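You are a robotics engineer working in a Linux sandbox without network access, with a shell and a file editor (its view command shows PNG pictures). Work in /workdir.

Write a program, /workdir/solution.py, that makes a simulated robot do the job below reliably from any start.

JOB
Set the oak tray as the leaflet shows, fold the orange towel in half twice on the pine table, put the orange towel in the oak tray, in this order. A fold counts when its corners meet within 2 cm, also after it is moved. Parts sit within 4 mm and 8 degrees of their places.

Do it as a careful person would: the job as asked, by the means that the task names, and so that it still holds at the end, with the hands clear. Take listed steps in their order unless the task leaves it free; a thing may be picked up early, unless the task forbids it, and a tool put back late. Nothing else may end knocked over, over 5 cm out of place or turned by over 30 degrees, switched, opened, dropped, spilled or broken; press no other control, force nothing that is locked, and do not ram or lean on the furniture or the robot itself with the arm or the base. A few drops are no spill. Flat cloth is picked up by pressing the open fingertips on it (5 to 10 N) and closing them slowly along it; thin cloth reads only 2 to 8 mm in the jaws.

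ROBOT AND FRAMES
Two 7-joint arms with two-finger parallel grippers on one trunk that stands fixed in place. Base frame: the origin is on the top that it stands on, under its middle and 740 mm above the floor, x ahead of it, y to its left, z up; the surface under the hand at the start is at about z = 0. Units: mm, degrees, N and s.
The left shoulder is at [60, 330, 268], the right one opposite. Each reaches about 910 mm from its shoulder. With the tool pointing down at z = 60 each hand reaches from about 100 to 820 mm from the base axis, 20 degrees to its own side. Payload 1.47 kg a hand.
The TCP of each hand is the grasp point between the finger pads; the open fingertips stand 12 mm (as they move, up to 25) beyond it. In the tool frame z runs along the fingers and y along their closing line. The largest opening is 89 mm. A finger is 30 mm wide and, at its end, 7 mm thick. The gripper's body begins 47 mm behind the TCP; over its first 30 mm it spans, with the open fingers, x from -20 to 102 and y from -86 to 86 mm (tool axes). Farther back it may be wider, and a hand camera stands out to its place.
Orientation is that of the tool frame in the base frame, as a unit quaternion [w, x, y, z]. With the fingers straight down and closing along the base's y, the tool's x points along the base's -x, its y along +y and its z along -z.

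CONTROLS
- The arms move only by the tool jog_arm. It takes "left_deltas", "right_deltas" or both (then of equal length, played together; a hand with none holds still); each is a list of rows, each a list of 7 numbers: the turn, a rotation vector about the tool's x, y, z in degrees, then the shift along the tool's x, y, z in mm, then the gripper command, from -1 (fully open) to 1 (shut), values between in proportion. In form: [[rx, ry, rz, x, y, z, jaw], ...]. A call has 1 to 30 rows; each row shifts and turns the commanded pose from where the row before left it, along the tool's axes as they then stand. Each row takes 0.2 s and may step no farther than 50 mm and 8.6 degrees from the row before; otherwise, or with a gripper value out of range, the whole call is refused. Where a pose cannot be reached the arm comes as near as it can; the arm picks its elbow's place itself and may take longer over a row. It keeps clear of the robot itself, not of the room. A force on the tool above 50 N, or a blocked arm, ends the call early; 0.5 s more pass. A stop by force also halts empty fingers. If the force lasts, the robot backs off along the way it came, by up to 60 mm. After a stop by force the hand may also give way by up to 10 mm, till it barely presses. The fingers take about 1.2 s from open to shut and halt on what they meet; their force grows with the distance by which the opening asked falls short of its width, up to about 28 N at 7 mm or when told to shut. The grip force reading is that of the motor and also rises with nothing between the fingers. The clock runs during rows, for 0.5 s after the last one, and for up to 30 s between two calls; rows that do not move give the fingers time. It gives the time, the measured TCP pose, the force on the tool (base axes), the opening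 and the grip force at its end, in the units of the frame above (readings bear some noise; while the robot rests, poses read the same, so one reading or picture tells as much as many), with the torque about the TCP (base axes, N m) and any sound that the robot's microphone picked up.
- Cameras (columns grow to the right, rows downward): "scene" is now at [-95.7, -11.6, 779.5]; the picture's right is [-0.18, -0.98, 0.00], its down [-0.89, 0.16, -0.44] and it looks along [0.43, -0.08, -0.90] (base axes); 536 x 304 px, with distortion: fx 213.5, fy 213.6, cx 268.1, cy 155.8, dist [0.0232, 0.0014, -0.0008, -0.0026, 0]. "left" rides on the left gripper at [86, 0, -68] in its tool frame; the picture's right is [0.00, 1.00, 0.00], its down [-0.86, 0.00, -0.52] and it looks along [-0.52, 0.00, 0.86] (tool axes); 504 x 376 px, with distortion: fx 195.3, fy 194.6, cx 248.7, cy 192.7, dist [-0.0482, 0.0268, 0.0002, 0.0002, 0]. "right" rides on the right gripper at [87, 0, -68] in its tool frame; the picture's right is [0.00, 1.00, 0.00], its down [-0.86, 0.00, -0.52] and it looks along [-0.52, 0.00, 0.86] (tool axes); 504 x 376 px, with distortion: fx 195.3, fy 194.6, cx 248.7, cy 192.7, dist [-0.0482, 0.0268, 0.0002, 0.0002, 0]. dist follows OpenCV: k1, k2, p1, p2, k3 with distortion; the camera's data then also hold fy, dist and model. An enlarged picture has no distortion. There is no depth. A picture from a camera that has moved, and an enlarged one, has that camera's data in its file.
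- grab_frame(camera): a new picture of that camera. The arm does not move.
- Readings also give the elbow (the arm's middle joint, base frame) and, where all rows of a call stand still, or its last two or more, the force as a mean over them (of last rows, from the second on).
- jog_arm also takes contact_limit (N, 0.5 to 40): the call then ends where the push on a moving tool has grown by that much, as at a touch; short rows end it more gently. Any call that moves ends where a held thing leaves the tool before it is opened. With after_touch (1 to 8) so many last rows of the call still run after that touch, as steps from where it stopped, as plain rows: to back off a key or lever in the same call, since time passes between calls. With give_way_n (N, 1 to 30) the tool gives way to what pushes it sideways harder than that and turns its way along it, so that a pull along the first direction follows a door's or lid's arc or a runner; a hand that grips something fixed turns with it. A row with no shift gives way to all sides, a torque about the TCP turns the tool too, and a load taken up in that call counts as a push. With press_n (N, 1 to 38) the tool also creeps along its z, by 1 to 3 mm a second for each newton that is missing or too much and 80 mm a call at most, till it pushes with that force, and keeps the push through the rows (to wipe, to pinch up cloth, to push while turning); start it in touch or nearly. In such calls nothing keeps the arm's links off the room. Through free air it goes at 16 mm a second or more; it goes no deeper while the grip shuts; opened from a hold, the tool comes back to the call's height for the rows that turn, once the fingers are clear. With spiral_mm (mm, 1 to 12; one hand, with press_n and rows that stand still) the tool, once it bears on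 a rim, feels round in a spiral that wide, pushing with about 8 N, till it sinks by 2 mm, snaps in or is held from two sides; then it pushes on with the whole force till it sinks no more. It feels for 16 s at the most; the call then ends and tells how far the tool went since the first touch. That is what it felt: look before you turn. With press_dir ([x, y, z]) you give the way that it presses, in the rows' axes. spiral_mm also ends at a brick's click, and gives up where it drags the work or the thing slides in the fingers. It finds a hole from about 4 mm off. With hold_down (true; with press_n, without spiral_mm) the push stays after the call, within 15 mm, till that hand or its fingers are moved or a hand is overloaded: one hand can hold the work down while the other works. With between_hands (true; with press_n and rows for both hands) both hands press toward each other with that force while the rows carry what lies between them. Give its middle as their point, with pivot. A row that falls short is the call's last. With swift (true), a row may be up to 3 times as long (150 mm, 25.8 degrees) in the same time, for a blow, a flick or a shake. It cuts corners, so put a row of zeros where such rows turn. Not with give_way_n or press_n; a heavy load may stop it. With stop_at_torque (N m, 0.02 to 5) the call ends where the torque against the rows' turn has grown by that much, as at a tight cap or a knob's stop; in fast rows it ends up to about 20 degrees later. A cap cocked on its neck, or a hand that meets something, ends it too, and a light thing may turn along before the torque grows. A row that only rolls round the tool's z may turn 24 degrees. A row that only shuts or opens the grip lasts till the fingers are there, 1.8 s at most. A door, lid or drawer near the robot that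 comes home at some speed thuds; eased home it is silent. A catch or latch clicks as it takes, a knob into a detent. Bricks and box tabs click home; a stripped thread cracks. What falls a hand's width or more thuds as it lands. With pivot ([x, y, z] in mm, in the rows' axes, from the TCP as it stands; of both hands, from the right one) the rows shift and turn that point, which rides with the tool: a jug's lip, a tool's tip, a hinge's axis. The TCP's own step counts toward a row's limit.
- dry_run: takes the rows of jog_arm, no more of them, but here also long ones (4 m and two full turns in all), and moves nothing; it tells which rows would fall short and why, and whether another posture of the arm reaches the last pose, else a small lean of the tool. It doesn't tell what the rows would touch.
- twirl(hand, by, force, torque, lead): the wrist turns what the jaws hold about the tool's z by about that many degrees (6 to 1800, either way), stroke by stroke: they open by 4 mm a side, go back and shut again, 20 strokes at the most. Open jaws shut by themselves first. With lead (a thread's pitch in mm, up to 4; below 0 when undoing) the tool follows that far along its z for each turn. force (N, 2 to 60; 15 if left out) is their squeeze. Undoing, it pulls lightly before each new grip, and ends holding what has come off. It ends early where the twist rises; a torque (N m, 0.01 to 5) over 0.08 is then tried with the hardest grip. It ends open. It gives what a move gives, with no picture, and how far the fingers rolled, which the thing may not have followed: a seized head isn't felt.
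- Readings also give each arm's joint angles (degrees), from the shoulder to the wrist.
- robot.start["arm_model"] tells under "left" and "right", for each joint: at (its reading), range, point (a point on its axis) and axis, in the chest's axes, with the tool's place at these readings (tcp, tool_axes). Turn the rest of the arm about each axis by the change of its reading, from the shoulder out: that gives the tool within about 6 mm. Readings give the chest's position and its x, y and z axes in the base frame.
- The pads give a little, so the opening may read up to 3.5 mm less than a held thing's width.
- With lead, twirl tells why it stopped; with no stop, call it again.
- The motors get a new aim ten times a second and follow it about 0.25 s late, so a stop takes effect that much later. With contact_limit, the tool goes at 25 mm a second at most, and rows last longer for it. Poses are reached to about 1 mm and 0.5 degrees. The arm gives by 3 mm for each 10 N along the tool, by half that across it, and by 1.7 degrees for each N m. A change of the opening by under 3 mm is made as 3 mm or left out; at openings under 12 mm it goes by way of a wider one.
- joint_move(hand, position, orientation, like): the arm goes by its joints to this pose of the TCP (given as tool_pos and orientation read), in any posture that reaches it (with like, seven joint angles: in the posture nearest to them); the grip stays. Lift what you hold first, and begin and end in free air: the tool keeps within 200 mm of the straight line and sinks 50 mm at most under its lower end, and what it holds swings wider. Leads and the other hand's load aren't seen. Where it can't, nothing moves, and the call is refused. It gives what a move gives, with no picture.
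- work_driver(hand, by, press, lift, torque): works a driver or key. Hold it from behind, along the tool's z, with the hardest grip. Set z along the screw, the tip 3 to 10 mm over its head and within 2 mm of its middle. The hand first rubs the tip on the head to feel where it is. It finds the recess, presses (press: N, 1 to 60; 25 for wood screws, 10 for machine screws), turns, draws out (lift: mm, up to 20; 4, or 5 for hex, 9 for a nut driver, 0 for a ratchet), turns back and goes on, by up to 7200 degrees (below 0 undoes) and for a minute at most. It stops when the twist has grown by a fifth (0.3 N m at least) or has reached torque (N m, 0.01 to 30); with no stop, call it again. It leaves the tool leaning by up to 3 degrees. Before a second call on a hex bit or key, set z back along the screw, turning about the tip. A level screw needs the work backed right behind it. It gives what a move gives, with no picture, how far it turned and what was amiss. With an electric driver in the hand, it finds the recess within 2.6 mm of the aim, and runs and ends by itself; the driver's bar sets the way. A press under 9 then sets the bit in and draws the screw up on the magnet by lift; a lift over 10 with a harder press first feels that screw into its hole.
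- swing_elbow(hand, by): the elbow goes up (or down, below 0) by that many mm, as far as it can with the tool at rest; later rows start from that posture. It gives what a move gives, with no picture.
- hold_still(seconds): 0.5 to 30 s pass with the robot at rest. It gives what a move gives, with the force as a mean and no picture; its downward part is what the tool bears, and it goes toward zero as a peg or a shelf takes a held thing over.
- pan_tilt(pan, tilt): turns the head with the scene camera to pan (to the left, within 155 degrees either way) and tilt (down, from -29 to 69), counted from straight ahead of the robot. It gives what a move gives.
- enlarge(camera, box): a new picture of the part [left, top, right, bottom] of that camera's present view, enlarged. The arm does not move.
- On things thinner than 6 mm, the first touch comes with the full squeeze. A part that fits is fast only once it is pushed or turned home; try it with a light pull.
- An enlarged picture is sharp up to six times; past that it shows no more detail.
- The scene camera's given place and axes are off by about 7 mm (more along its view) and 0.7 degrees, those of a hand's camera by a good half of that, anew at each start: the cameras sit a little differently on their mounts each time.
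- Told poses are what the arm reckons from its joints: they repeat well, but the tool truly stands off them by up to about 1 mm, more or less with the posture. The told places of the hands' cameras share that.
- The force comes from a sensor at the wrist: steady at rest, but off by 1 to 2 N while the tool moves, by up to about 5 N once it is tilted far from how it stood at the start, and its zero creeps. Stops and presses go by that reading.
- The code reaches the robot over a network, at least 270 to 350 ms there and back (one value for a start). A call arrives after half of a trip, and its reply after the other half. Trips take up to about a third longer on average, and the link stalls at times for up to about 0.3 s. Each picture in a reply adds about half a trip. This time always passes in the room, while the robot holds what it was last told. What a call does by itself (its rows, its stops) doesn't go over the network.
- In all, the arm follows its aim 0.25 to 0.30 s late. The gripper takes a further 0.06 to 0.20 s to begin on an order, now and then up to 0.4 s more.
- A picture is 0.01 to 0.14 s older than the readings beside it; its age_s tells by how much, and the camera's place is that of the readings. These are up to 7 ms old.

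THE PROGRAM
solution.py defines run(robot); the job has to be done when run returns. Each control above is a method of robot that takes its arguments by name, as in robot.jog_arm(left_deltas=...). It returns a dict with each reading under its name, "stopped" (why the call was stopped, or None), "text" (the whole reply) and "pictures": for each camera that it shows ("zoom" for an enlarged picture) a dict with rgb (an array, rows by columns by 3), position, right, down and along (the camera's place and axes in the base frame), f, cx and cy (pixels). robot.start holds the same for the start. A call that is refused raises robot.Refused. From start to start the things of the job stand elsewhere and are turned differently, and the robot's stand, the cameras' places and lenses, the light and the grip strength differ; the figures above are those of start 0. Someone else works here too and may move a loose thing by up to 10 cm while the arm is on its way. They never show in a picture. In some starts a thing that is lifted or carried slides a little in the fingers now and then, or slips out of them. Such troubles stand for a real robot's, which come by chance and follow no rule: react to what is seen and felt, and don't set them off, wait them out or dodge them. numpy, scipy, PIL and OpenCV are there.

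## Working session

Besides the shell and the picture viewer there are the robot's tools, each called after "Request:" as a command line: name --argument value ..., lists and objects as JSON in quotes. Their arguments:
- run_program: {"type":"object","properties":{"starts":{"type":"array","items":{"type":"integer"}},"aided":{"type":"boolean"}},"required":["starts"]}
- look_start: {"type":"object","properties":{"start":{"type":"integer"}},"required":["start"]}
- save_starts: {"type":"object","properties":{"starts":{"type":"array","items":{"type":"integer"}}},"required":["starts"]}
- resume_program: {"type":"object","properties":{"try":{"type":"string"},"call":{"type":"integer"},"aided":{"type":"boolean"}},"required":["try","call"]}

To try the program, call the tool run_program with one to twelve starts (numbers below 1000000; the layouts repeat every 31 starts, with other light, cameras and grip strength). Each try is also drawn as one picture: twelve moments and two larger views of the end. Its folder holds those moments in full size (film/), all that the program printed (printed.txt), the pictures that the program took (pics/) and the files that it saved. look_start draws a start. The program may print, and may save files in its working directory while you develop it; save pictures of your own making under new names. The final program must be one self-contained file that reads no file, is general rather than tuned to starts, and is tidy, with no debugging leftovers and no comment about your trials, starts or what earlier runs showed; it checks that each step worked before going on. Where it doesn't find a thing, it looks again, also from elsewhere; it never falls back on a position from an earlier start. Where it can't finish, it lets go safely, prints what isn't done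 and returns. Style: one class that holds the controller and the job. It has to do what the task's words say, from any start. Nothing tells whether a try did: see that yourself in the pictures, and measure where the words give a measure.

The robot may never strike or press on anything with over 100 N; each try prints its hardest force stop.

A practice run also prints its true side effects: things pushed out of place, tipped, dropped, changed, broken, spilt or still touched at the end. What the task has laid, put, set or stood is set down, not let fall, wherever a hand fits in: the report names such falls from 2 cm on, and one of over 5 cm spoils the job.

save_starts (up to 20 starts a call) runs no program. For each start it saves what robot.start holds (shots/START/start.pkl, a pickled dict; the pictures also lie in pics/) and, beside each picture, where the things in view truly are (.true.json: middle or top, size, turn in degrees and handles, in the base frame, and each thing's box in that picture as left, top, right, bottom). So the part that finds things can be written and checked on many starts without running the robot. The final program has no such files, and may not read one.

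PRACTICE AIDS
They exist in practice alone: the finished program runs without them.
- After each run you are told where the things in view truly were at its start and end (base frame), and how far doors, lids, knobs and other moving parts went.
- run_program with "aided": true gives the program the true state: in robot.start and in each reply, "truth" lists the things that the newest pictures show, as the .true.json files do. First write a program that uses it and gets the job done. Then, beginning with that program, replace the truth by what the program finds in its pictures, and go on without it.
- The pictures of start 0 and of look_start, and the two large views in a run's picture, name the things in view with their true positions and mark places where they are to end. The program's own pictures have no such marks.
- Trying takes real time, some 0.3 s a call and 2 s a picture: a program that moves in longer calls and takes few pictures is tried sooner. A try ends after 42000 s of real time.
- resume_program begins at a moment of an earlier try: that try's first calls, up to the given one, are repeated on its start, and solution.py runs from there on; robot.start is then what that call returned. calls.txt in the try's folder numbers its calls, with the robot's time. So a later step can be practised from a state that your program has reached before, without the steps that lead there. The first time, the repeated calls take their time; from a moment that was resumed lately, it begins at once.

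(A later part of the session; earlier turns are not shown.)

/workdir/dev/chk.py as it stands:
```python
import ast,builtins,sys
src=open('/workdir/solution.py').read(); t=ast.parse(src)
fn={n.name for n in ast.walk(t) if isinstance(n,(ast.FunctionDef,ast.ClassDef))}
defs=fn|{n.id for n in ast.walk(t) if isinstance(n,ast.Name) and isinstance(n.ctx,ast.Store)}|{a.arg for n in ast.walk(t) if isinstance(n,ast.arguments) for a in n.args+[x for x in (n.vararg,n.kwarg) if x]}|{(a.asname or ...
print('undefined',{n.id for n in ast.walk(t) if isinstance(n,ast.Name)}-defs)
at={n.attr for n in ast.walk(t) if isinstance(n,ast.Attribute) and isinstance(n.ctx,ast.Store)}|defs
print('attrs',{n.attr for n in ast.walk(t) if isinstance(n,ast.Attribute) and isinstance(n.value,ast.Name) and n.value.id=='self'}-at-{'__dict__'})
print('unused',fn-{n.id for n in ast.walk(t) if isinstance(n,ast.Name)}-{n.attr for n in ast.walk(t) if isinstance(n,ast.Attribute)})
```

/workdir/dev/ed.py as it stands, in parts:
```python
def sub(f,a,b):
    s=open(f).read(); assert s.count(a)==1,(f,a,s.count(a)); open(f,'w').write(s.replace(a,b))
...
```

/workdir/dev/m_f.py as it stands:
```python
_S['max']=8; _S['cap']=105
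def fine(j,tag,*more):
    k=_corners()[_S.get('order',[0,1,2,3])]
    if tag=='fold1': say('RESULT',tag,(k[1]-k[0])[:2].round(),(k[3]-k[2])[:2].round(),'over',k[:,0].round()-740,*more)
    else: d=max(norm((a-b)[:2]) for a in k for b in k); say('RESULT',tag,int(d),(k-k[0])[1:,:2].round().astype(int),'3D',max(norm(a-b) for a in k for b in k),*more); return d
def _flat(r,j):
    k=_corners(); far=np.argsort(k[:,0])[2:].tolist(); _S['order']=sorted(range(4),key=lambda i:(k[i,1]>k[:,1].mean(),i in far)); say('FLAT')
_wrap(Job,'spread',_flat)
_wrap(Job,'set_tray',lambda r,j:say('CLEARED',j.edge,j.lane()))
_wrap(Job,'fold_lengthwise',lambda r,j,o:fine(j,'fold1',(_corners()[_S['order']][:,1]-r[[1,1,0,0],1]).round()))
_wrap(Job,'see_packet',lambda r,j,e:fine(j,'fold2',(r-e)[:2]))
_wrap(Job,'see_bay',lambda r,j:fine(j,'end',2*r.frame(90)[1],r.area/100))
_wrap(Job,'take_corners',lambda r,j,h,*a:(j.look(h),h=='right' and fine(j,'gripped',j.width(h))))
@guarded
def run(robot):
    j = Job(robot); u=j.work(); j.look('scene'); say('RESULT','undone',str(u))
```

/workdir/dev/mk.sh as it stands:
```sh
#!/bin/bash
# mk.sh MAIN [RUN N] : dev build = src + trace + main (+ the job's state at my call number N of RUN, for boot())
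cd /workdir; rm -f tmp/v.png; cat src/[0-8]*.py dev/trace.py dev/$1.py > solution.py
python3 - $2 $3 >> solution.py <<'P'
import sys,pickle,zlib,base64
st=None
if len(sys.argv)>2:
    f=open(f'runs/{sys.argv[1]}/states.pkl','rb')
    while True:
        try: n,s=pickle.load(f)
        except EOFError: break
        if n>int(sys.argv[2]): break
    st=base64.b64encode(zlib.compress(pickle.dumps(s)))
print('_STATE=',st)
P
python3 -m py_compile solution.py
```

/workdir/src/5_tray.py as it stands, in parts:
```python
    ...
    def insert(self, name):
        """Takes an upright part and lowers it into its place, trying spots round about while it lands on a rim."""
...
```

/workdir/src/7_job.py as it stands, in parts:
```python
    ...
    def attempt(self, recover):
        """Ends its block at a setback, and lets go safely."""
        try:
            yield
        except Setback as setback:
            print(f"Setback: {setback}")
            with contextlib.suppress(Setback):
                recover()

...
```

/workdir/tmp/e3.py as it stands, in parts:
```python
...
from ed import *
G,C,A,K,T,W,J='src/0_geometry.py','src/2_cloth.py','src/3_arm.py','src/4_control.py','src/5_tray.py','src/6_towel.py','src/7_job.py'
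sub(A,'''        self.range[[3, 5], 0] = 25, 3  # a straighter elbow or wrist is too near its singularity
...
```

```bash
cd /workdir && cat src/6_towel.py
```

```text
    # ------------------------------------------------------------ handling the towel

    def lane(self):
        """The y from which the table is free for the towel, to the left of the tray."""
        return placed(self.where["tray"], SHAPES["tray"].points)[:, 1].max() + 62

    def look_down(self, hand, middle, z):
        """Two views of a spot, from opposite sides and from as nearly above it as the arm gets."""
        out = bearing(at(middle, 0) - SHOULDER[hand]) / 2
        headings = sorted((out - 80, out + 80), key=lambda heading: abs(heading - self.here(hand)[3]))
        self.rise(hand, 150)
        self.opening[hand] = FULL_OPEN
        for over in np.linspace(at(middle, z), [530, -330 * SIDE[hand], 300], 7):
            path = [(over + 0.1 * z * toward(heading), attitude(heading)) for heading in headings]
            if self.plan(hand, path)[0] > 2:
                break
        self.ready(hand, path)
        views = [self.look(hand)]
        self.move(hand, path[1])
        return views + [self.look(hand)]

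    def see_towel(self):
        """The outline of the towel on the table, seen from above its middle."""
        self.park("right")
        lane = self.lane()
        for middle in ((565, lane + 195, 0), (520, lane + 80, 0), (520, lane + 380, 0)):
            with contextlib.suppress(Setback):
                for _ in range(2):
                    over = np.clip(middle, [430, lane + 60, 0], [620, 450, 0])
                    outline = Outline(self.look_down("left", over, 300), 4, self.bare_table())
                    self.cloth, middle = outline.inside, outline.middle
                    if norm(middle - over) < 110:
                        break
                return outline
        self.in_tray = True
        raise Setback("the towel is not on the table")

    def pinch(self, spots, width, then):
        """Presses the open fingertips on the cloth at each hand's point and heading, gathers it and lifts a little."""
        poses = {}
        for hand, (point, heading) in spots.items():
            self.rise(hand, 100)
            self.opening[hand] = width
            leaning = [spot(point, attitude(heading, lean, heading), 0) for lean in (0, 12, -12, 24, -24)]
            paths = [[raised(pose, 90), pose, raised(pose, 90), *then[hand]] for pose in leaning]
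            path = max(paths, key=lambda path: min(self.plan(hand, path)[0], 6))
            self.ready(hand, path)
            poses[hand] = path[1]
        self.follow({hand: [raised(pose, spots[hand][0][2] + 5)] for hand, pose in poses.items()}, step=30)
        rows = [[0] * 6 + [jaw] for jaw in [self.jaw(hand)] * 5 + np.linspace(self.jaw(hand), 1, 7).tolist()]
        self.call("jog_arm", **{hand + "_deltas": rows for hand in spots}, press_n=6)
        self.grip(spots, 0)
        self.follow({hand: [raised(pose, 25)] for hand, pose in poses.items()}, step=15)
        if min(map(self.width, spots)) < 1:
            raise Setback("the jaws did not get the towel")

    def sweep(self, hand, y, heading, stops):
        """A path of the fingertips by x, height and lean; the right hand, which reaches across, leans more."""
        share, lean_to = (1, 33) if hand == "right" else (0.75, 0)
        return [spot([x, y], attitude(heading * SIDE[hand], share * lean, lean_to), z) for x, z, lean in stops]

    def over_edge(self, hand, y, heading, drop, end):
        """The way out over the table's far edge with a hanging cloth, down, and back, which draws it out flat."""
        stops = (-90, drop + 50, 45), (34, drop + 30, 54), (36, 50, 54), (-50, 22, 45)
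        return self.sweep(hand, y, heading, [(self.edge + x, z, lean) for x, z, lean in stops] + [(end, 10, 22)])

    def pull_taut(self, pose):
        """Moves the left hand toward a pose till the cloth between the hands is taut. Gives its fingertips' y."""
        self.move("left", pose, contact_limit=3.5)
        return placed(self.pose("left"), 25 * UP)[1]

    def leave(self, hands, width):
        """Lets go of a cloth that was drawn toward the robot, and backs away from it."""
        self.grip(hands, width)
        paths = {}
        for hand in hands:
            position, axes = self.pose(hand)
            outward = -6 * SIDE[hand] * (len(hands) - 1)
            paths[hand] = [(position + shift, axes) for shift in ([-12, outward, 18], [20 * (position[0] < 500), 0, 130])]
        self.follow(paths)

    def put_towel_down(self):
        """Lays down what the hands hold of the towel, so that the held corners stand out, and lets go."""
        holding = [hand for hand in SIDE if self.opening[hand] == 0 and self.width(hand) > 1]
        for hand in SIDE:
            if hand not in holding and self.opening[hand] < FULL_OPEN:
                with contextlib.suppress(Setback):
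                    self.leave([hand], max(self.opening[hand], 50))
                    self.opening[hand] = FULL_OPEN
                    self.park(hand)
        if not holding:
            return
        tips = {hand: placed(self.pose(hand), 25 * UP) for hand in holding}
        height = max(300, *(tip[2] for tip in tips.values()))
        lanes = {"right": self.lane() + 70, "left": max(self.lane() + 200, 250)}
        if len(holding) == 2:
            lanes = {"right": self.lane(), "left": self.lane() + min(norm(tips["left"] - tips["right"]), 420)}
        for end in (450, 500, 550) if any(tip[2] > 60 or tip[0] > self.edge - 70 for tip in tips.values()) else ():
            stops = (620, height, 42), (end + 70, 112, 32), (end, 12, 25)
            paths = {hand: self.sweep(hand, lanes[hand], 70, stops) for hand in holding}
            with contextlib.suppress(Setback):
                for hand, path in paths.items():
                    self.ready(hand, [raised(self.pose(hand), 30), *path], sway=60)
                self.follow(paths, step=30)
                break
        with contextlib.suppress(Setback):
            self.leave(holding, 50)

    # ------------------------------------------------------------ spreading the towel

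    def best_tip(self, outline):
        """The corner to lift by: a sharp one toward the near right that lies free and has not been missed before."""
        def drawback(tip):
            point, _, angle = tip
            cramped = min(SHAPES[name].distance(self.where[name], at(point, 4)) for name in ("tray", "board")) < 25
            misses = sum(norm(point - missed) < 30 for missed in self.missed)
            return abs(angle - 70) + 0.5 * point @ toward(30) + 150 * (misses + cramped + 2 * (point[0] > self.edge - 25))

        return min(outline.tips() or [(outline.middle, 0, 0)], key=drawback)

    def see_tail(self, near):
        """The lowest corner of the hanging towel, if the right hand sees it from the side."""
        views = []
        for aside in (70, -35):
            position = at(near + aside * SIDEWAYS[:, 1] - 150 * SIDEWAYS[:, 2], max(near[2], 150))
            self.move("right", (position, SIDEWAYS))
            views.append(self.look("right"))
            for name in ("tray", "board", "pink"):
                views[-1].hide(placed(self.where[name], SHAPES[name].points))
        return lowest_corner(views)

    def catch_tail(self, top, heading):
        """Brings the hanging towel's lowest corner before the right hand, which takes it. Gives the hands' distance."""
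        near = at(top - [15, 50, 0], 150)
        self.opening["right"] = FULL_OPEN
        self.ready("right", [(at(near - 150 * SIDEWAYS[:, 2], 190), SIDEWAYS), (near, SIDEWAYS), self.diagonal(0)["right"][0]])
        for attempt in range(14):
            tail, held = self.see_tail(near), placed(self.pose("left"), 20 * UP)
            tail = at(held, 260) if tail is None else tail
            if norm((tail - held)[:2]) > 140 or tail[2] < 90:
                continue
            sink = min(tail[2] - 160, top[2] - 370) * (tail[2] > 205)
            side = wrap(bearing(tail - held) + 75)
            turn = np.clip(heading + np.clip(side, -25, 25) - side, -185, 10) - heading
            turn *= abs(turn) > 25 and norm((tail - held)[:2]) > 30 and attempt < 8
            if sink > 10 or turn:
                top, heading = top - sink * UP, heading + turn
                self.move("left", (top, attitude(heading, 35, -20)), step=25)
                self.call("hold_still", seconds=1)
                tail = at(held, -sink) + rot(UP * turn) @ (tail - at(held, 0))
            elif norm(tail - near) < 10 + 2 * attempt:
                catch = tail + 6 * UP - 14 * SIDEWAYS[:, 2]
                self.move("right", (catch - 70 * SIDEWAYS[:, 2], SIDEWAYS), (catch, SIDEWAYS), step=25)
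                self.grip(["right"], 0)
                if self.width("right") > 1:
                    return norm(held - tail)
                self.grip(["right"], FULL_OPEN)
                self.move("right", (catch - 100 * SIDEWAYS[:, 2], SIDEWAYS))
            near = tail
        raise Setback("the jaws did not get the hanging corner")

    def diagonal(self, span):
        """The way to lay the towel down by its diagonal: slantwise, so that the other corners trail behind."""
        stops = (440, 320, 33), (420, 240, 33), (450, 188, 33), (620, 112, 38), (700, 25, 42)
        return {hand: self.sweep(hand, min(self.lane(), 0) + 0.95 * apart, 70, stops[:1])
                + self.sweep(hand, self.lane() + apart, 70, stops[1:]) for hand, apart in (("left", span), ("right", 0))}

    def take_diagonal(self, outline):
        """Lifts the towel by a corner and catches the opposite one, which hangs lowest. Gives their distance."""
        heading = -105
        top = np.array([535, max(self.lane() + 60, 40), 610]), attitude(heading, 35, -20)
        point, inward, _ = self.best_tip(outline)
        self.missed.append(point)
        self.pinch({"left": (point + 3 * len(self.missed) * toward(inward), inward)}, 46,
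                   {"left": [top, *self.diagonal(450)["left"]]})
        self.missed.clear()
        self.move("left", raised(self.pose("left"), 190), top, step=40)
        span = self.catch_tail(top[0], heading)
        if span < TOWEL[0]:
            raise Setback("the hands do not hold opposite corners")
        return span

    def lay_diagonal(self, span):
        """Lays the towel down, folded along its diagonal. The right hand keeps its corner."""
        paths = self.diagonal(span)
        self.follow({hand: path[:1] for hand, path in paths.items()}, step=35)
        self.ready("right", paths["right"] + self.over_edge("right", self.lane(), 45, 280, 450), sway=50)
        self.ready("left", paths["left"], sway=50)
        self.follow({hand: path[1:] for hand, path in paths.items()}, step=25)
        self.move("left", raised(self.pose("left"), -15))
        self.grip(["left"], 50)
        position, axes = self.pose("left")
        self.move("left", (position + [0, 25, 30], axes), (position + [0, 25, 110], axes))

    def take_long_edge(self, span):
        """The left hand takes the corner that shares a long edge with the right's, and both draw the towel out.

        That opens the towel only if the flap with this corner lies on top of the other one.
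        """
        wanted, held, opposite, released = (np.array([x, self.lane() + share * span, 0])
                                            for x, share in ((500, 0.67), (700, 0), (520, 0.3), (715, 1)))
        views = self.look_down("left", [530, wanted[1]], 230)
        outline = Outline(views, 4, self.bare_table())
        point, inward, angle = outline.tip_near(wanted, 112)
        wrong_edge = seam(views, outline.tip_near(opposite)[0], outline.tip_near(released)[0])
        if angle > 112 or wrong_edge > seam(views, point, held) + 0.1:
            self.leave(["right"], 50)
            raise Setback("the towel's next corner does not lie on top")
        self.draw_flat({"left": (point, inward)})

    def draw_flat(self, corners):
        """Takes up the corners, pulls the long edge between the hands taut and draws the towel out flat."""
        def way(hand, apart):
            return self.over_edge(hand, self.lane() + apart, 45, 280, 445)

        self.pinch(corners, 46, {"left": way("left", 390), "right": way("right", 0)})
        self.follow({hand: [raised(self.pose(hand), 70), way(hand, apart)[0]] for hand, apart in (("left", 330), ("right", 0))},
                    step=35)
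        self.ready("right", way("right", 0), sway=60)
        apart = self.pull_taut(way("left", 425)[0]) - 8 - self.lane()
        if not -65 < apart - TOWEL[0] < 15:
            raise Setback("the hands do not hold the ends of a long edge")
        self.follow({"left": way("left", apart), "right": way("right", 0)}, step=25)
        self.leave(SIDE, 45)

    def spread(self):
        """Gets the towel to lie open and flat, and gives its outline."""
        smoothed = False
        while self.lifts_left:
            outline = self.see_towel()
            tips = [outline.corner(90, *signs) for signs in ((-1, 1), (1, 1), (1, -1), (-1, -1))]
            sides = [norm(tips[i][0] - tips[i - 3][0]) - TOWEL[i % 2] for i in range(4)]
            square, share = [62 < tip[2] < 116 for tip in tips], outline.area / np.prod(TOWEL)
            if share > 0.92 and all(square) and -28 < min(sides[0] + 12, *sides[1:]) <= max(sides) < 15:
                return outline
            self.lifts_left -= 1
            smoothed = not smoothed and share > 0.75 and all(square[:2]) and -45 < sides[0] < 5
            with self.attempt(self.put_towel_down):
                if smoothed:
                    self.draw_flat({"right": tips[0][:2], "left": tips[1][:2]})
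                else:
                    span = self.take_diagonal(outline)
                    self.lay_diagonal(span)
                    self.take_long_edge(span)
        raise Setback("the towel does not lie flat")

    # ------------------------------------------------------------ folding the towel and putting it in the tray

    def fold_lengthwise(self, outline):
        """Lifts the flat towel by the middles of its short edges, so that it folds, and draws it onto the table.

        Gives the places of its left and right corners, which trail behind and end just over the table's far edge.
        """
        overhang, trail = {"left": 24, "right": 19}, {"left": 120.5, "right": 119}

        def way(hand, y):
            return self.over_edge(hand, y, 90, 130, self.edge + overhang[hand] - trail[hand])

        middles = {hand: (outline.corner(90, -side, 1)[0] + outline.corner(90, -side, -1)[0]) / 2 for hand, side in SIDE.items()}
        along = bearing(middles["left"] - middles["right"])
        ends = {hand: outline.points[norm(outline.points - middles[hand]).argmin()] + 15 * side * toward(along)
                for hand, side in SIDE.items()}
        y = {"right": max(40, self.lane() - 34)}
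        y["left"] = y["right"] + norm(ends["left"] - ends["right"]) - 4
        self.pinch({hand: (ends[hand], along + 180 * (hand == "left")) for hand in SIDE}, 50, {hand: way(hand, y[hand]) for hand in SIDE})
        self.follow({hand: [raised(self.pose(hand), 70), way(hand, y[hand])[0]] for hand in SIDE}, step=25)
        y["left"] = self.pull_taut(way("left", y["left"] + 45)[0]) - 5
        self.follow({hand: way(hand, y[hand]) for hand in SIDE}, step=25)
        self.leave(SIDE, 40)
        self.park("right")
        middle = (y["left"] + y["right"]) / 2
        strip = Outline(self.look_down("left", [self.edge - 120, middle], 300), 8, self.bare_table())
        seen = strip.crossing(0, self.edge - 28)
        widths = [self.edge + overhang[hand] - strip.crossing(1, middle - 140 * side)[0] for hand, side in SIDE.items()]
        if abs(seen - middle - np.array([-2, 2]) * (TOWEL[0] / 4 + 1)).max() > 16 or not 120 < min(widths) <= max(widths) < 148:
            raise Setback("the corners of the first fold do not meet")
        middle += 0.6 * (seen.mean() - middle)
        return [np.array([self.edge + overhang[hand], middle - side * 198, 0]) for hand, side in SIDE.items()]

    def corner_way(self, hand, corner, out=0):
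        """The way to corners that overhang the table, on which one finger comes under them from the side."""
        side = SIDE[hand]
        axes = outstretched(16, 42 * side)
        origin = np.array([self.edge + 20 + out, corner[1], 0]) - 25 * axes[:, 2]
        gap = SHAPES["tray"].distance(self.where["tray"], placed((origin + 36 * side * LEFT, axes), hand_cloud(84))).min()
        stops = (-70, -30, 138), (0, 0, 63), (0, 25, -6), (0, 44, -6)
        return [(origin + [x + max(0, 2 - gap), side * y, z], axes) for x, y, z in stops]

    def take_corners(self, hand, corner, layers, then):
        """Takes a stack of overhanging corners by its faces, so that they stay together."""
        self.opening[hand] = 84
        self.ready(hand, self.corner_way(hand, corner) + then, least=-3)
        for out in (0, 4, 8):
            _, over, *under = self.corner_way(hand, corner, out)
            self.move(hand, over)
            if not self.move(hand, *under, contact_limit=6):
                break
        self.grip_on_the_way(hand, 40, [0, -8 * SIDE[hand], 29])
        position, axes = self.pose(hand)
        self.move(hand, (position - 8 * AHEAD, axes), step=6)
        self.grip([hand], 0)
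        self.check_hold(hand, layers)

    def check_hold(self, hand, layers):
        if self.width(hand) < 1.85 * layers:
            raise Setback("the jaws do not hold all the corners")

    def fold_across(self, start, goal):
        """Turns the strip's left corners over onto its right ones, like a page.

        They go low at first, so that the whole end tips over, and then in a taut arc, so that it doesn't drag.
        """
        turn = [spot([self.edge + x, goal[1] + share * (start[1] - goal[1]) + y], outstretched(*angles), z)
                for x, share, y, z, *angles in self.PAGE_TURN]
        self.take_corners("left", start, 2, turn)
        self.move("left", *turn[:-2], step=20)
        self.grip_on_the_way("left", 36, [0, -12, 0])
        self.move("left", *turn[-2:], step=15)

    def see_packet(self, expected):
        """Checks the size of the twice folded towel, and gives the place of its four corners."""
        self.park("right")
        packet = Outline(self.look_down("left", [self.edge - 120, expected[1] + 115], 220), 12, self.bare_table())
        self.cloth, ends = packet.inside, packet.crossing(0, self.edge - 24)
        size = np.ptp(ends), expected[0] - packet.crossing(1, ends[0] + 50)[0]
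        if abs(size - np.divide(TOWEL, 2)).max() > 20:
            raise Setback("the corners of the second fold do not meet")
        return np.array([expected[0], ends[0] - 2, 0])

    def bay_ways(self):
        """The ways to lay the hanging towel into the tray's bay, toward either end of it, and to back out."""
        tray = self.where["tray"]
        stops = (215, 305), (230, 235), (165, 185), (70, 108), (20, 51), (0, 23)
        for lean, along in itertools.product((28, 20, 12), bearing(tray[1][:, 0]) + np.array([180, 0])):
            end = placed(tray, BAY_MIDDLE) + rot(UP * along) @ [52, -68, 0]
            way = [spot(end - back * toward(along - 63), carrying(along, lean if z < 120 else 28), z) for back, z in stops]
            if self.clearance(np.concatenate([placed(pose, hand_cloud(30)) for pose in way[-2:]])) > 4:
                position, axes = way[-1]
                out = [(position - back * axes[:, 2] + z * UP, axes) for back, z in ((32, 0), (37, 45))]
                yield way + out + [(at(position, 190), attitude(split(axes)[0]))]

    def lay_in_tray(self, corner):
        """Carries the folded towel by all four corners and lays it in the tray's bay."""
        lift = [spot([self.edge + x, corner[1] + y], carrying(0, lean), z)
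                for x, y, z, lean in ((-10, 42, 75, 35), (-70, 75, 185, 25), (-140, 100, 305, 20))]
        self.park("left")
        self.take_corners("right", corner, 4, lift)
        self.move("right", *lift, step=25)
        self.cloth = np.zeros((0, 3))
        way = max(self.bay_ways(), key=lambda way: min(self.plan("right", way, 60)[0], 4), default=None)
        if way is None:
            raise Setback("there is no room in the tray")
        self.check_hold("right", 4)
        self.in_tray = True
        self.ready("right", way, sway=60, least=-10)
        self.move("right", *way[1:-3], step=20)
        self.grip(["right"], 30)
        self.move("right", *way[-3:], step=15)

    def see_bay(self):
        """The outline of what lies of the towel in and on the tray."""
        self.park("left")
        views = self.look_down("right", placed(self.where["tray"], BAY_MIDDLE), 200)
        return Outline(views, 22, SHAPES["tray"].distance(self.where["tray"], Outline.SPOTS + 4 * UP) < 40, 0.72)

    def out_of_tray(self):
        """Brings the towel back from the tray to the table."""
        tray, self.in_tray = self.where["tray"], False
        off = within(tray, self.see_bay().inside.mean(0)) - BAY_MIDDLE
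        middle = placed(tray, BAY_MIDDLE + np.clip(off, [-45, -60, 0], [20, 60, 0]))
        heading = wrap(bearing(tray[1][:, 0]) - 45, 180) + 45
        path = [spot(middle, attitude(heading), 290), self.sweep("right", self.lane() + 60, 80, [(560, 290, 25)])[0]]
        self.pinch({"right": (at(middle, 21), heading)}, 70, {"right": path})
        self.move("right", *path, step=25)
        self.put_towel_down()

    def check_bay(self):
        """Checks that the towel lies in the bay, no larger than it is with its corners together."""
        outline = self.see_bay()
        pose, half = outline.frame(0)
        off = within(self.where["tray"], pose[0]) - BAY_MIDDLE
        excess = 2 * half - np.divide(TOWEL, 2)
        if not (-18 < excess[0] < 12 and -14 < excess[1] < 8 and outline.area > 0.21 * np.prod(TOWEL)):
            raise Setback("the fold has not held")
        if abs(off[0]) > 25 or abs(off[1]) > 38:
            raise Setback("the towel does not lie inside the bay")

    def stow_towel(self):
        """Spreads the towel, folds it twice and lays it in the tray."""
        self.folded = False
        if self.in_tray:
            self.out_of_tray()
        if len(self.set) < len(PARTS):
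            self.set_tray()
        left, right = self.fold_lengthwise(self.spread())
        self.fold_across(left, right)
        self.check_tray()
        corner, self.folded = self.see_packet(right), True
        self.lay_in_tray(corner)
        self.check_bay()
        self.stowed = True
```

```bash
cd /workdir && cat dev/trace.py dev/ed.py && cat dev/m_x.py dev/x.sh dev/xs.sh
```

```text
# ---- dev-only tracing
import json, time, pickle, os, traceback
_N={'yellow':'yellow miniature','pink':'pink miniature','teal':'teal miniature','crock':'stoneware crock','cork':'wide cork','dish':'china dish','soap':'olive soap tablet','tray':'oak tray','board':'toiletries board','leaflet':'oak tray leaflet'}
_S={'job':None,'truth':{},'n':0,'depth':0}
def _f(a):
    if isinstance(a,tuple) and len(a)==2 and getattr(a[1],'shape',0)==(3,3): return f"({_f(a[0])} y{bearing(a[1][:,0]):.0f} t{angle_between(a[1][:,2],UP):.0f})"
    if isinstance(a,np.ndarray): return '['+','.join(_f(x) for x in a)+']' if a.size<13 else '..'
    if isinstance(a,(list,tuple)): return '['+','.join(_f(x) for x in a)+']' if len(a)<8 else '..'
    if isinstance(a,dict): return '{'+','.join(f'{k}:{_f(x)}' for k,x in a.items())+'}'
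    if isinstance(a,(float,np.floating)): return ('%.2f'%a if abs(a)<1 else '%.1f'%a if abs(a)<30 else '%.0f'%a).replace('0.','.',int(abs(a)<1))
    return str(a) if isinstance(a,(str,int,bool,np.bool_,np.integer,type(None))) else '_'
def say(*a):
    with open('say.txt','a') as f: print(f"#{_S['n']}",*([f"{(time.time()-_S['t0'])/60:.0f}min"] if a[0] in ('RESULT','FLAT','CLEARED') else []),*map(_f,a),file=f)
def _err(name,pose):
    t=_S['truth'].get(_N[name])
    return t and ('err',(pose[0]-t['centre'])[:2+(name in PARTS)].round(1),'' if SHAPES[name].round else wrap(bearing(pose[1][:,0])-t['yaw'],90),t['tilt'])
def towel(tag=''):
    t=_S['truth'].get('orange towel')
    if t: k=np.array(t['own_corners']); say('TOWEL',tag,k.astype(int),t['lies_open'],'top',int(t['top_z']),'d',[int(norm(k[i]-k[j])) for i,j in ((0,1),(1,2),(2,3),(3,0),(0,2),(1,3))]); return k
_call=Job.call
def _logged(self,name,**kw):
    _S['job']=self
    if time.time()-_S.setdefault('t0',time.time())>60*_S.get('cap',1e3): raise RuntimeError('dev stop')
    try: r=_call(self,name,**kw)
    except self.robot.Refused as e: _S['n']+=1; say('REFUSED',name,str(e)[:200]); raise
    _S['n']+=1
    _S['truth'].update({t['name']:t for t in r.get('truth',[]) if 'top' not in t})
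    with open('log.jsonl','a') as f: f.write(json.dumps({'call':name,'n':_S['n'],'camera':kw.get('camera'),'mount':self.mount,**{k:v for k,v in r.items() if k not in ('pictures','text')}},default=lambda a:a.tolist())+'\n')
    pickle.dump((_S['n'],dict({k:v for k,v in self.__dict__.items() if k not in ('robot','last','arms','lens')},cloth=np.int16(self.cloth[::3]),sheet=np.float32(self.arms['left'].leaflet))),open('states.pkl','ab'))
    extra=[l[:130] for l in r['text'].split('\n') if not l.startswith(('time_s','left_','right_','chest','head pan','taken','hardest','stops so')) and 'joints allow' not in l and 'times; it' not in l and 'as much as was asked' not in l]
    if extra: say('TEXT',name,extra)
    if 'contact_limit' in kw and r['stopped'] or 'press_n' in kw: h='left' if 'left_deltas' in kw else 'right'; say('touch',h[0],str(r[h+'_tool_pos']),r[h+'_force'])
    return r
Job.call=_logged
def _wrap(owner,name,after):
    fn=owner[name] if isinstance(owner,dict) else getattr(owner,name,None)
    if fn is None: return
    def w(*a,**k):
        _S['depth']+=isinstance(owner,dict)
        try: r=fn(*a,**k)
        finally: _S['depth']-=isinstance(owner,dict)
        if not _S['depth']: after(r,*a)
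        return r
    owner.__setitem__(name,w) if isinstance(owner,dict) else setattr(owner,name,w)
_name=lambda sh:[k for k,v in SHAPES.items() if v is sh][0]
def _draw(tag,sh,views,pose):
    v=views[-1]; im=v.rgb[:,:,::-1].copy(); im[v.clear==0]=im[v.clear==0]//4*3+np.uint8([60,0,0])
    for q in v.project(sh.outline(pose,v.pose[0],120)[0]): cv2.circle(im,tuple(int(x) for x in q*16),20,(0,0,255),-1,cv2.LINE_AA,4)
    cv2.imwrite(f"o{_S['n']:03d}_{tag}_{_name(sh)}.jpg",im)
for _k in ('search','locate'): _wrap(globals(),_k,lambda r,n,v,*a:(say('search' if len(v)>1 else 'refine',n,r[0],r[1],*(_err(n,r[1]) or ())),_draw('search',SHAPES[n],v,r[1])))
_wrap(globals(),'refine',lambda r,sh,v,p,*a:(say('refine',_name(sh),r[0],r[1][0]-p[0],angle_between(r[1][1][:,2],p[1][:,2]),*(_err(_name(sh),r[1]) or ())),_draw('refine',sh,v,r[1])))
_wrap(globals(),'colour_vote',lambda r,c,v,p:len(p)==1 and r.mean()<.2 and say('vote',r.mean(),p.mean(1)[0]))
_wrap(globals(),'calibrate',lambda r,v:say('calib',r))
_wrap(Job,'choose',lambda r,s,n,*a:say('choose',n,r[0],compose(s.where[n],r[1]),r[2],compose(r[3],r[1])))
_wrap(Job,'grip',lambda r,s,hs,w:w==0 and say('grip',*[(h[0],s.width(h),s.last[h+'_gripper_force']) for h in hs]))
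_wrap(Job,'seated',lambda r,s,n:say('seated',n,r,compose(inverse(s.seat(n)),s.where[n])))
_wrap(Job,'inspect_tray',lambda r,s:say('tray',s.where['tray'],*(_err('tray',s.where['tray']) or ())))
_ready=Job.ready
def _r(self,hand,path,sway=150,**k):
    room,p=self.plan(hand,path,sway)
    if room<6: say('TIGHT',hand,room,path[0])
    _ready(self,hand,path,sway,**k)
Job.ready=_r
_init=Setback.__init__
def _sb(self,m):
    say('SETBACK',m[:110]); _init(self,m); _S[m]=_S.get(m,0)+1
    if _S[m]>_S.get('max',2): raise RuntimeError('dev stop')
Setback.__init__=_sb
def save(j,tag): pickle.dump({k:v for k,v in j.__dict__.items() if k in ('mount','where','opening')},open(f"state_{tag}.pkl",'wb')); say('SAVED',tag)
def guarded(main):
    def run(robot):
        try: main(robot)
        except Setback: pass
        except Exception: say('CRASH '+traceback.format_exc()[-500:] if 'dev stop' not in traceback.format_exc()[-12:] else 'DEV STOP')
    return run
def boot(robot):
    import base64,zlib
    robot.start['pictures']={h:robot.grab_frame(camera=h)['pictures'][h] for h in SIDE}; _S['n']+=2
    for h in SIDE: open('log.jsonl','a').write(json.dumps({'call':'grab_frame','n':1+(h=='right'),'camera':h,**{k:v for k,v in robot.start.items() if k.startswith(('left_','right_'))}})+'\n')
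    j=Job(robot); j.look('scene')
    if _STATE:
        st=pickle.loads(zlib.decompress(base64.b64decode(_STATE)))
        for a in j.arms.values(): a.leaflet=st['sheet']
        j.__dict__.update(st)
    else:
        for n,full in _N.items():
            t=_S['truth'].get(full)
            if t: j.where[n]=(np.array(t['centre'])*[1,1,n in PARTS],rot(UP*(t['yaw']-90*(n in('board','leaflet')))))
    return j
def _corners():
    t=_S['truth'].get('orange towel'); return np.array(t['own_corners']) if t else np.zeros((4,3))
_oi=Outline.__init__
def _o(self,views,height,*a,**k):
    _oi(self,views,height,*a,**k); K=_corners(); lo=np.r_[self.points.min(0)[:2]-25]; hi=self.points.max(0)[:2]+25
    G=np.stack(np.meshgrid(np.arange(hi[0],lo[0],-1.),np.arange(hi[1],lo[1],-1.),float(height),indexing='ij'),-1)[:,:,0]
    im=sample(views[-1].rgb,views[-1].project(G))[:,:,::-1].copy(); P=lambda p:np.int32((hi-p[...,:2])[...,::-1])
    cv2.polylines(im,[P(self.points)],True,(255,0,0),1)
    for i,c in enumerate(K): cv2.circle(im,tuple(P(c).tolist()),2,(0,160,0),-1); cv2.putText(im,str(i),tuple((P(c)+[3,-3]).tolist()),0,.4,(0,120,0),1)
    for p,d,an in self.tips(): cv2.line(im,tuple(P(p).tolist()),tuple(P(p+15*toward(d)).tolist()),(255,255,255),1)
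    cv2.imwrite(f"c{_S['n']:03d}.jpg",im); f,h=self.frame(90)
    say('outline',int(self.area/100),2*h,float(np.median(sample(views[-1].redness(),views[-1].project(self.inside[None]+height*UP)))),f[0][:2],bearing(f[1][:,0]),'tips',[(int(an),int(norm(K[:,:2]-p[:2]).argmin()),(K[norm(K[:,:2]-p[:2]).argmin()]-p)[:2]@rot(UP*d)[:2,:2]) for p,d,an in self.tips()[:4]]); towel()
Outline.__init__=_o
def _tl(r,views):
    K=_corners(); ims=[]; low=K[K[:,2].argmin()]
    say('tail',r,'true',low)
    for v in views:
        im=v.rgb[:,:,::-1].copy(); p=hanging_patch(v); im[p[:,1],p[:,0],0]=160
        if r is not None: cv2.circle(im,tuple(np.int32(np.clip(v.project(r),-9,999)).tolist()),3,(0,255,0),1)
        ims.append(im)
    cv2.imwrite(f"t{_S['n']:03d}.jpg",np.hstack(ims))
_wrap(globals(),'lowest_corner',_tl)
_wrap(Job,'take_diagonal',lambda r,s,*a:towel('caught %d'%r))
def clear_table(j):
    j.survey(); j.level_camera(); T=_S['truth']
    for n in PARTS[:4]:
        if j.where[n][0][0]>372 and j.where[n][0][1]>j.lane()-50: j.set_part(n)
    j.park('right')
def sub(f,a,b):
    s=open(f).read(); assert s.count(a)==1,(f,a,s.count(a)); open(f,'w').write(s.replace(a,b))
import re
def method(f,name,new):
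    s=open(f).read(); m=re.search(r'^( *)def '+name+r'\(.*?(?=^\1def |^\1# ---|^class |^# ---|\Z)',s,re.S|re.M); assert m,name
    tail=re.search(r'\n*$',m[0])[0]
    open(f,'w').write(s[:m.start()]+(new.strip('\n')+tail if new else '')+s[m.end():])
def rep(j,tag,cam='left'):
    j.look(cam); k=_corners()[_S['order']]; say('R',tag,(k[0]-_S['k0']).astype(int),(k-k[0])[1:].round().astype(int),'2D',max(norm((a-b)[:2]) for a in k for b in k),'top',_S['truth']['orange towel']['top_z']); return k
def side(j,y):
    p=np.array([j.edge-10,y,15]); j.close_up('left',p,V.get('r',110))
@guarded
def run(robot):
    j=boot(robot); j.look('left'); k=_corners(); _S['order']=sorted(range(4),key=lambda i:(k[i,1]>k[:,1].mean(),k[i,2])); k=k[_S['order']]; _S['k0']=k[0]
    m=k[:,1].mean(); start,goal=np.array([j.edge+24,m+198,0]),np.array([j.edge+19,m-198,0]); rep(j,'start')
    for y,z,d in V.get('wipe',()):
        j.opening['left']=V.get('w',20); A=attitude(0,30,0); p=spot([j.edge-V.get('in',16),m+y],A,z); q=spot([j.edge-V.get('in',16),m+y+d],A,z)
        j.ready('left',[raised(p,40),p]); j.move('left',p,step=12); rep(j,'down'); say('F',j.pose('left')[0],j.last['left_force']); j.move('left',q,step=3); rep(j,'wiped');  j.move('left',raised(q,40),step=12); rep(j,'up')
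    j.rise('left',120)
    turn = [spot([j.edge + x, goal[1] + share * (start[1] - goal[1]) + y], outstretched(*angles), z) for x, share, y, z, *angles in V.get('path',j.PAGE_TURN)]
    j.take_corners("left", start, 2, turn); rep(j,'grip')
    j.move("left", *turn[:-2], step=20); rep(j,'landed'); side(j,m-60)
    exec(V['do']) if 'do' in V else j.grip_on_the_way("left", 36, [0, -12, 0])
    rep(j,'open')
    j.move("left", *turn[-2:], step=15); rep(j,'away')
    j.opening['left']=FULL_OPEN; j.ready('left',[spot([j.edge-10,m-60],attitude(0,10,0),70)]); side(j,m-90)
#!/bin/bash
# x.sh RUN N 'V=dict(..)' : build m_x for a resume
cd /workdir; dev/mk.sh m_x $1 $2; echo "$3" >> solution.py
#!/bin/bash
cd /workdir; D=runs/$(ls runs | tail -1); echo $D $(date +%H:%M); grep -v "touch\|outline\|TOWEL" $D/say.txt | cut -c1-${1:-200}; Z=$(ls $D/pics/*zoom.png 2>/dev/null); [ -n "$Z" ] && python3 dev/mont.py 2 1 $Z
```

```bash
cd /workdir && cp -r src tmp/src_094 && python3 - <<'P'
import sys; sys.path.insert(0,'dev')
from ed import *
sub('src/7_job.py','''        """Ends its block at a setback, and lets go safely."""
        try:
            yield
        except Setback as setback:
''','''        """Ends its block at a setback, or at pictures that make no sense, and lets go safely."""
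        try:
            yield
        except (Setback, ValueError, IndexError, cv2.error) as setback:
''')
sub('dev/m_f.py',"_S['cap']=105","_S['cap']=95")
P
dev/mk.sh m_f && python3 dev/chk.py | tail -5
```

```text
undefined set()
attrs set()
unused {'save', 'boot', 'clear_table'}
```

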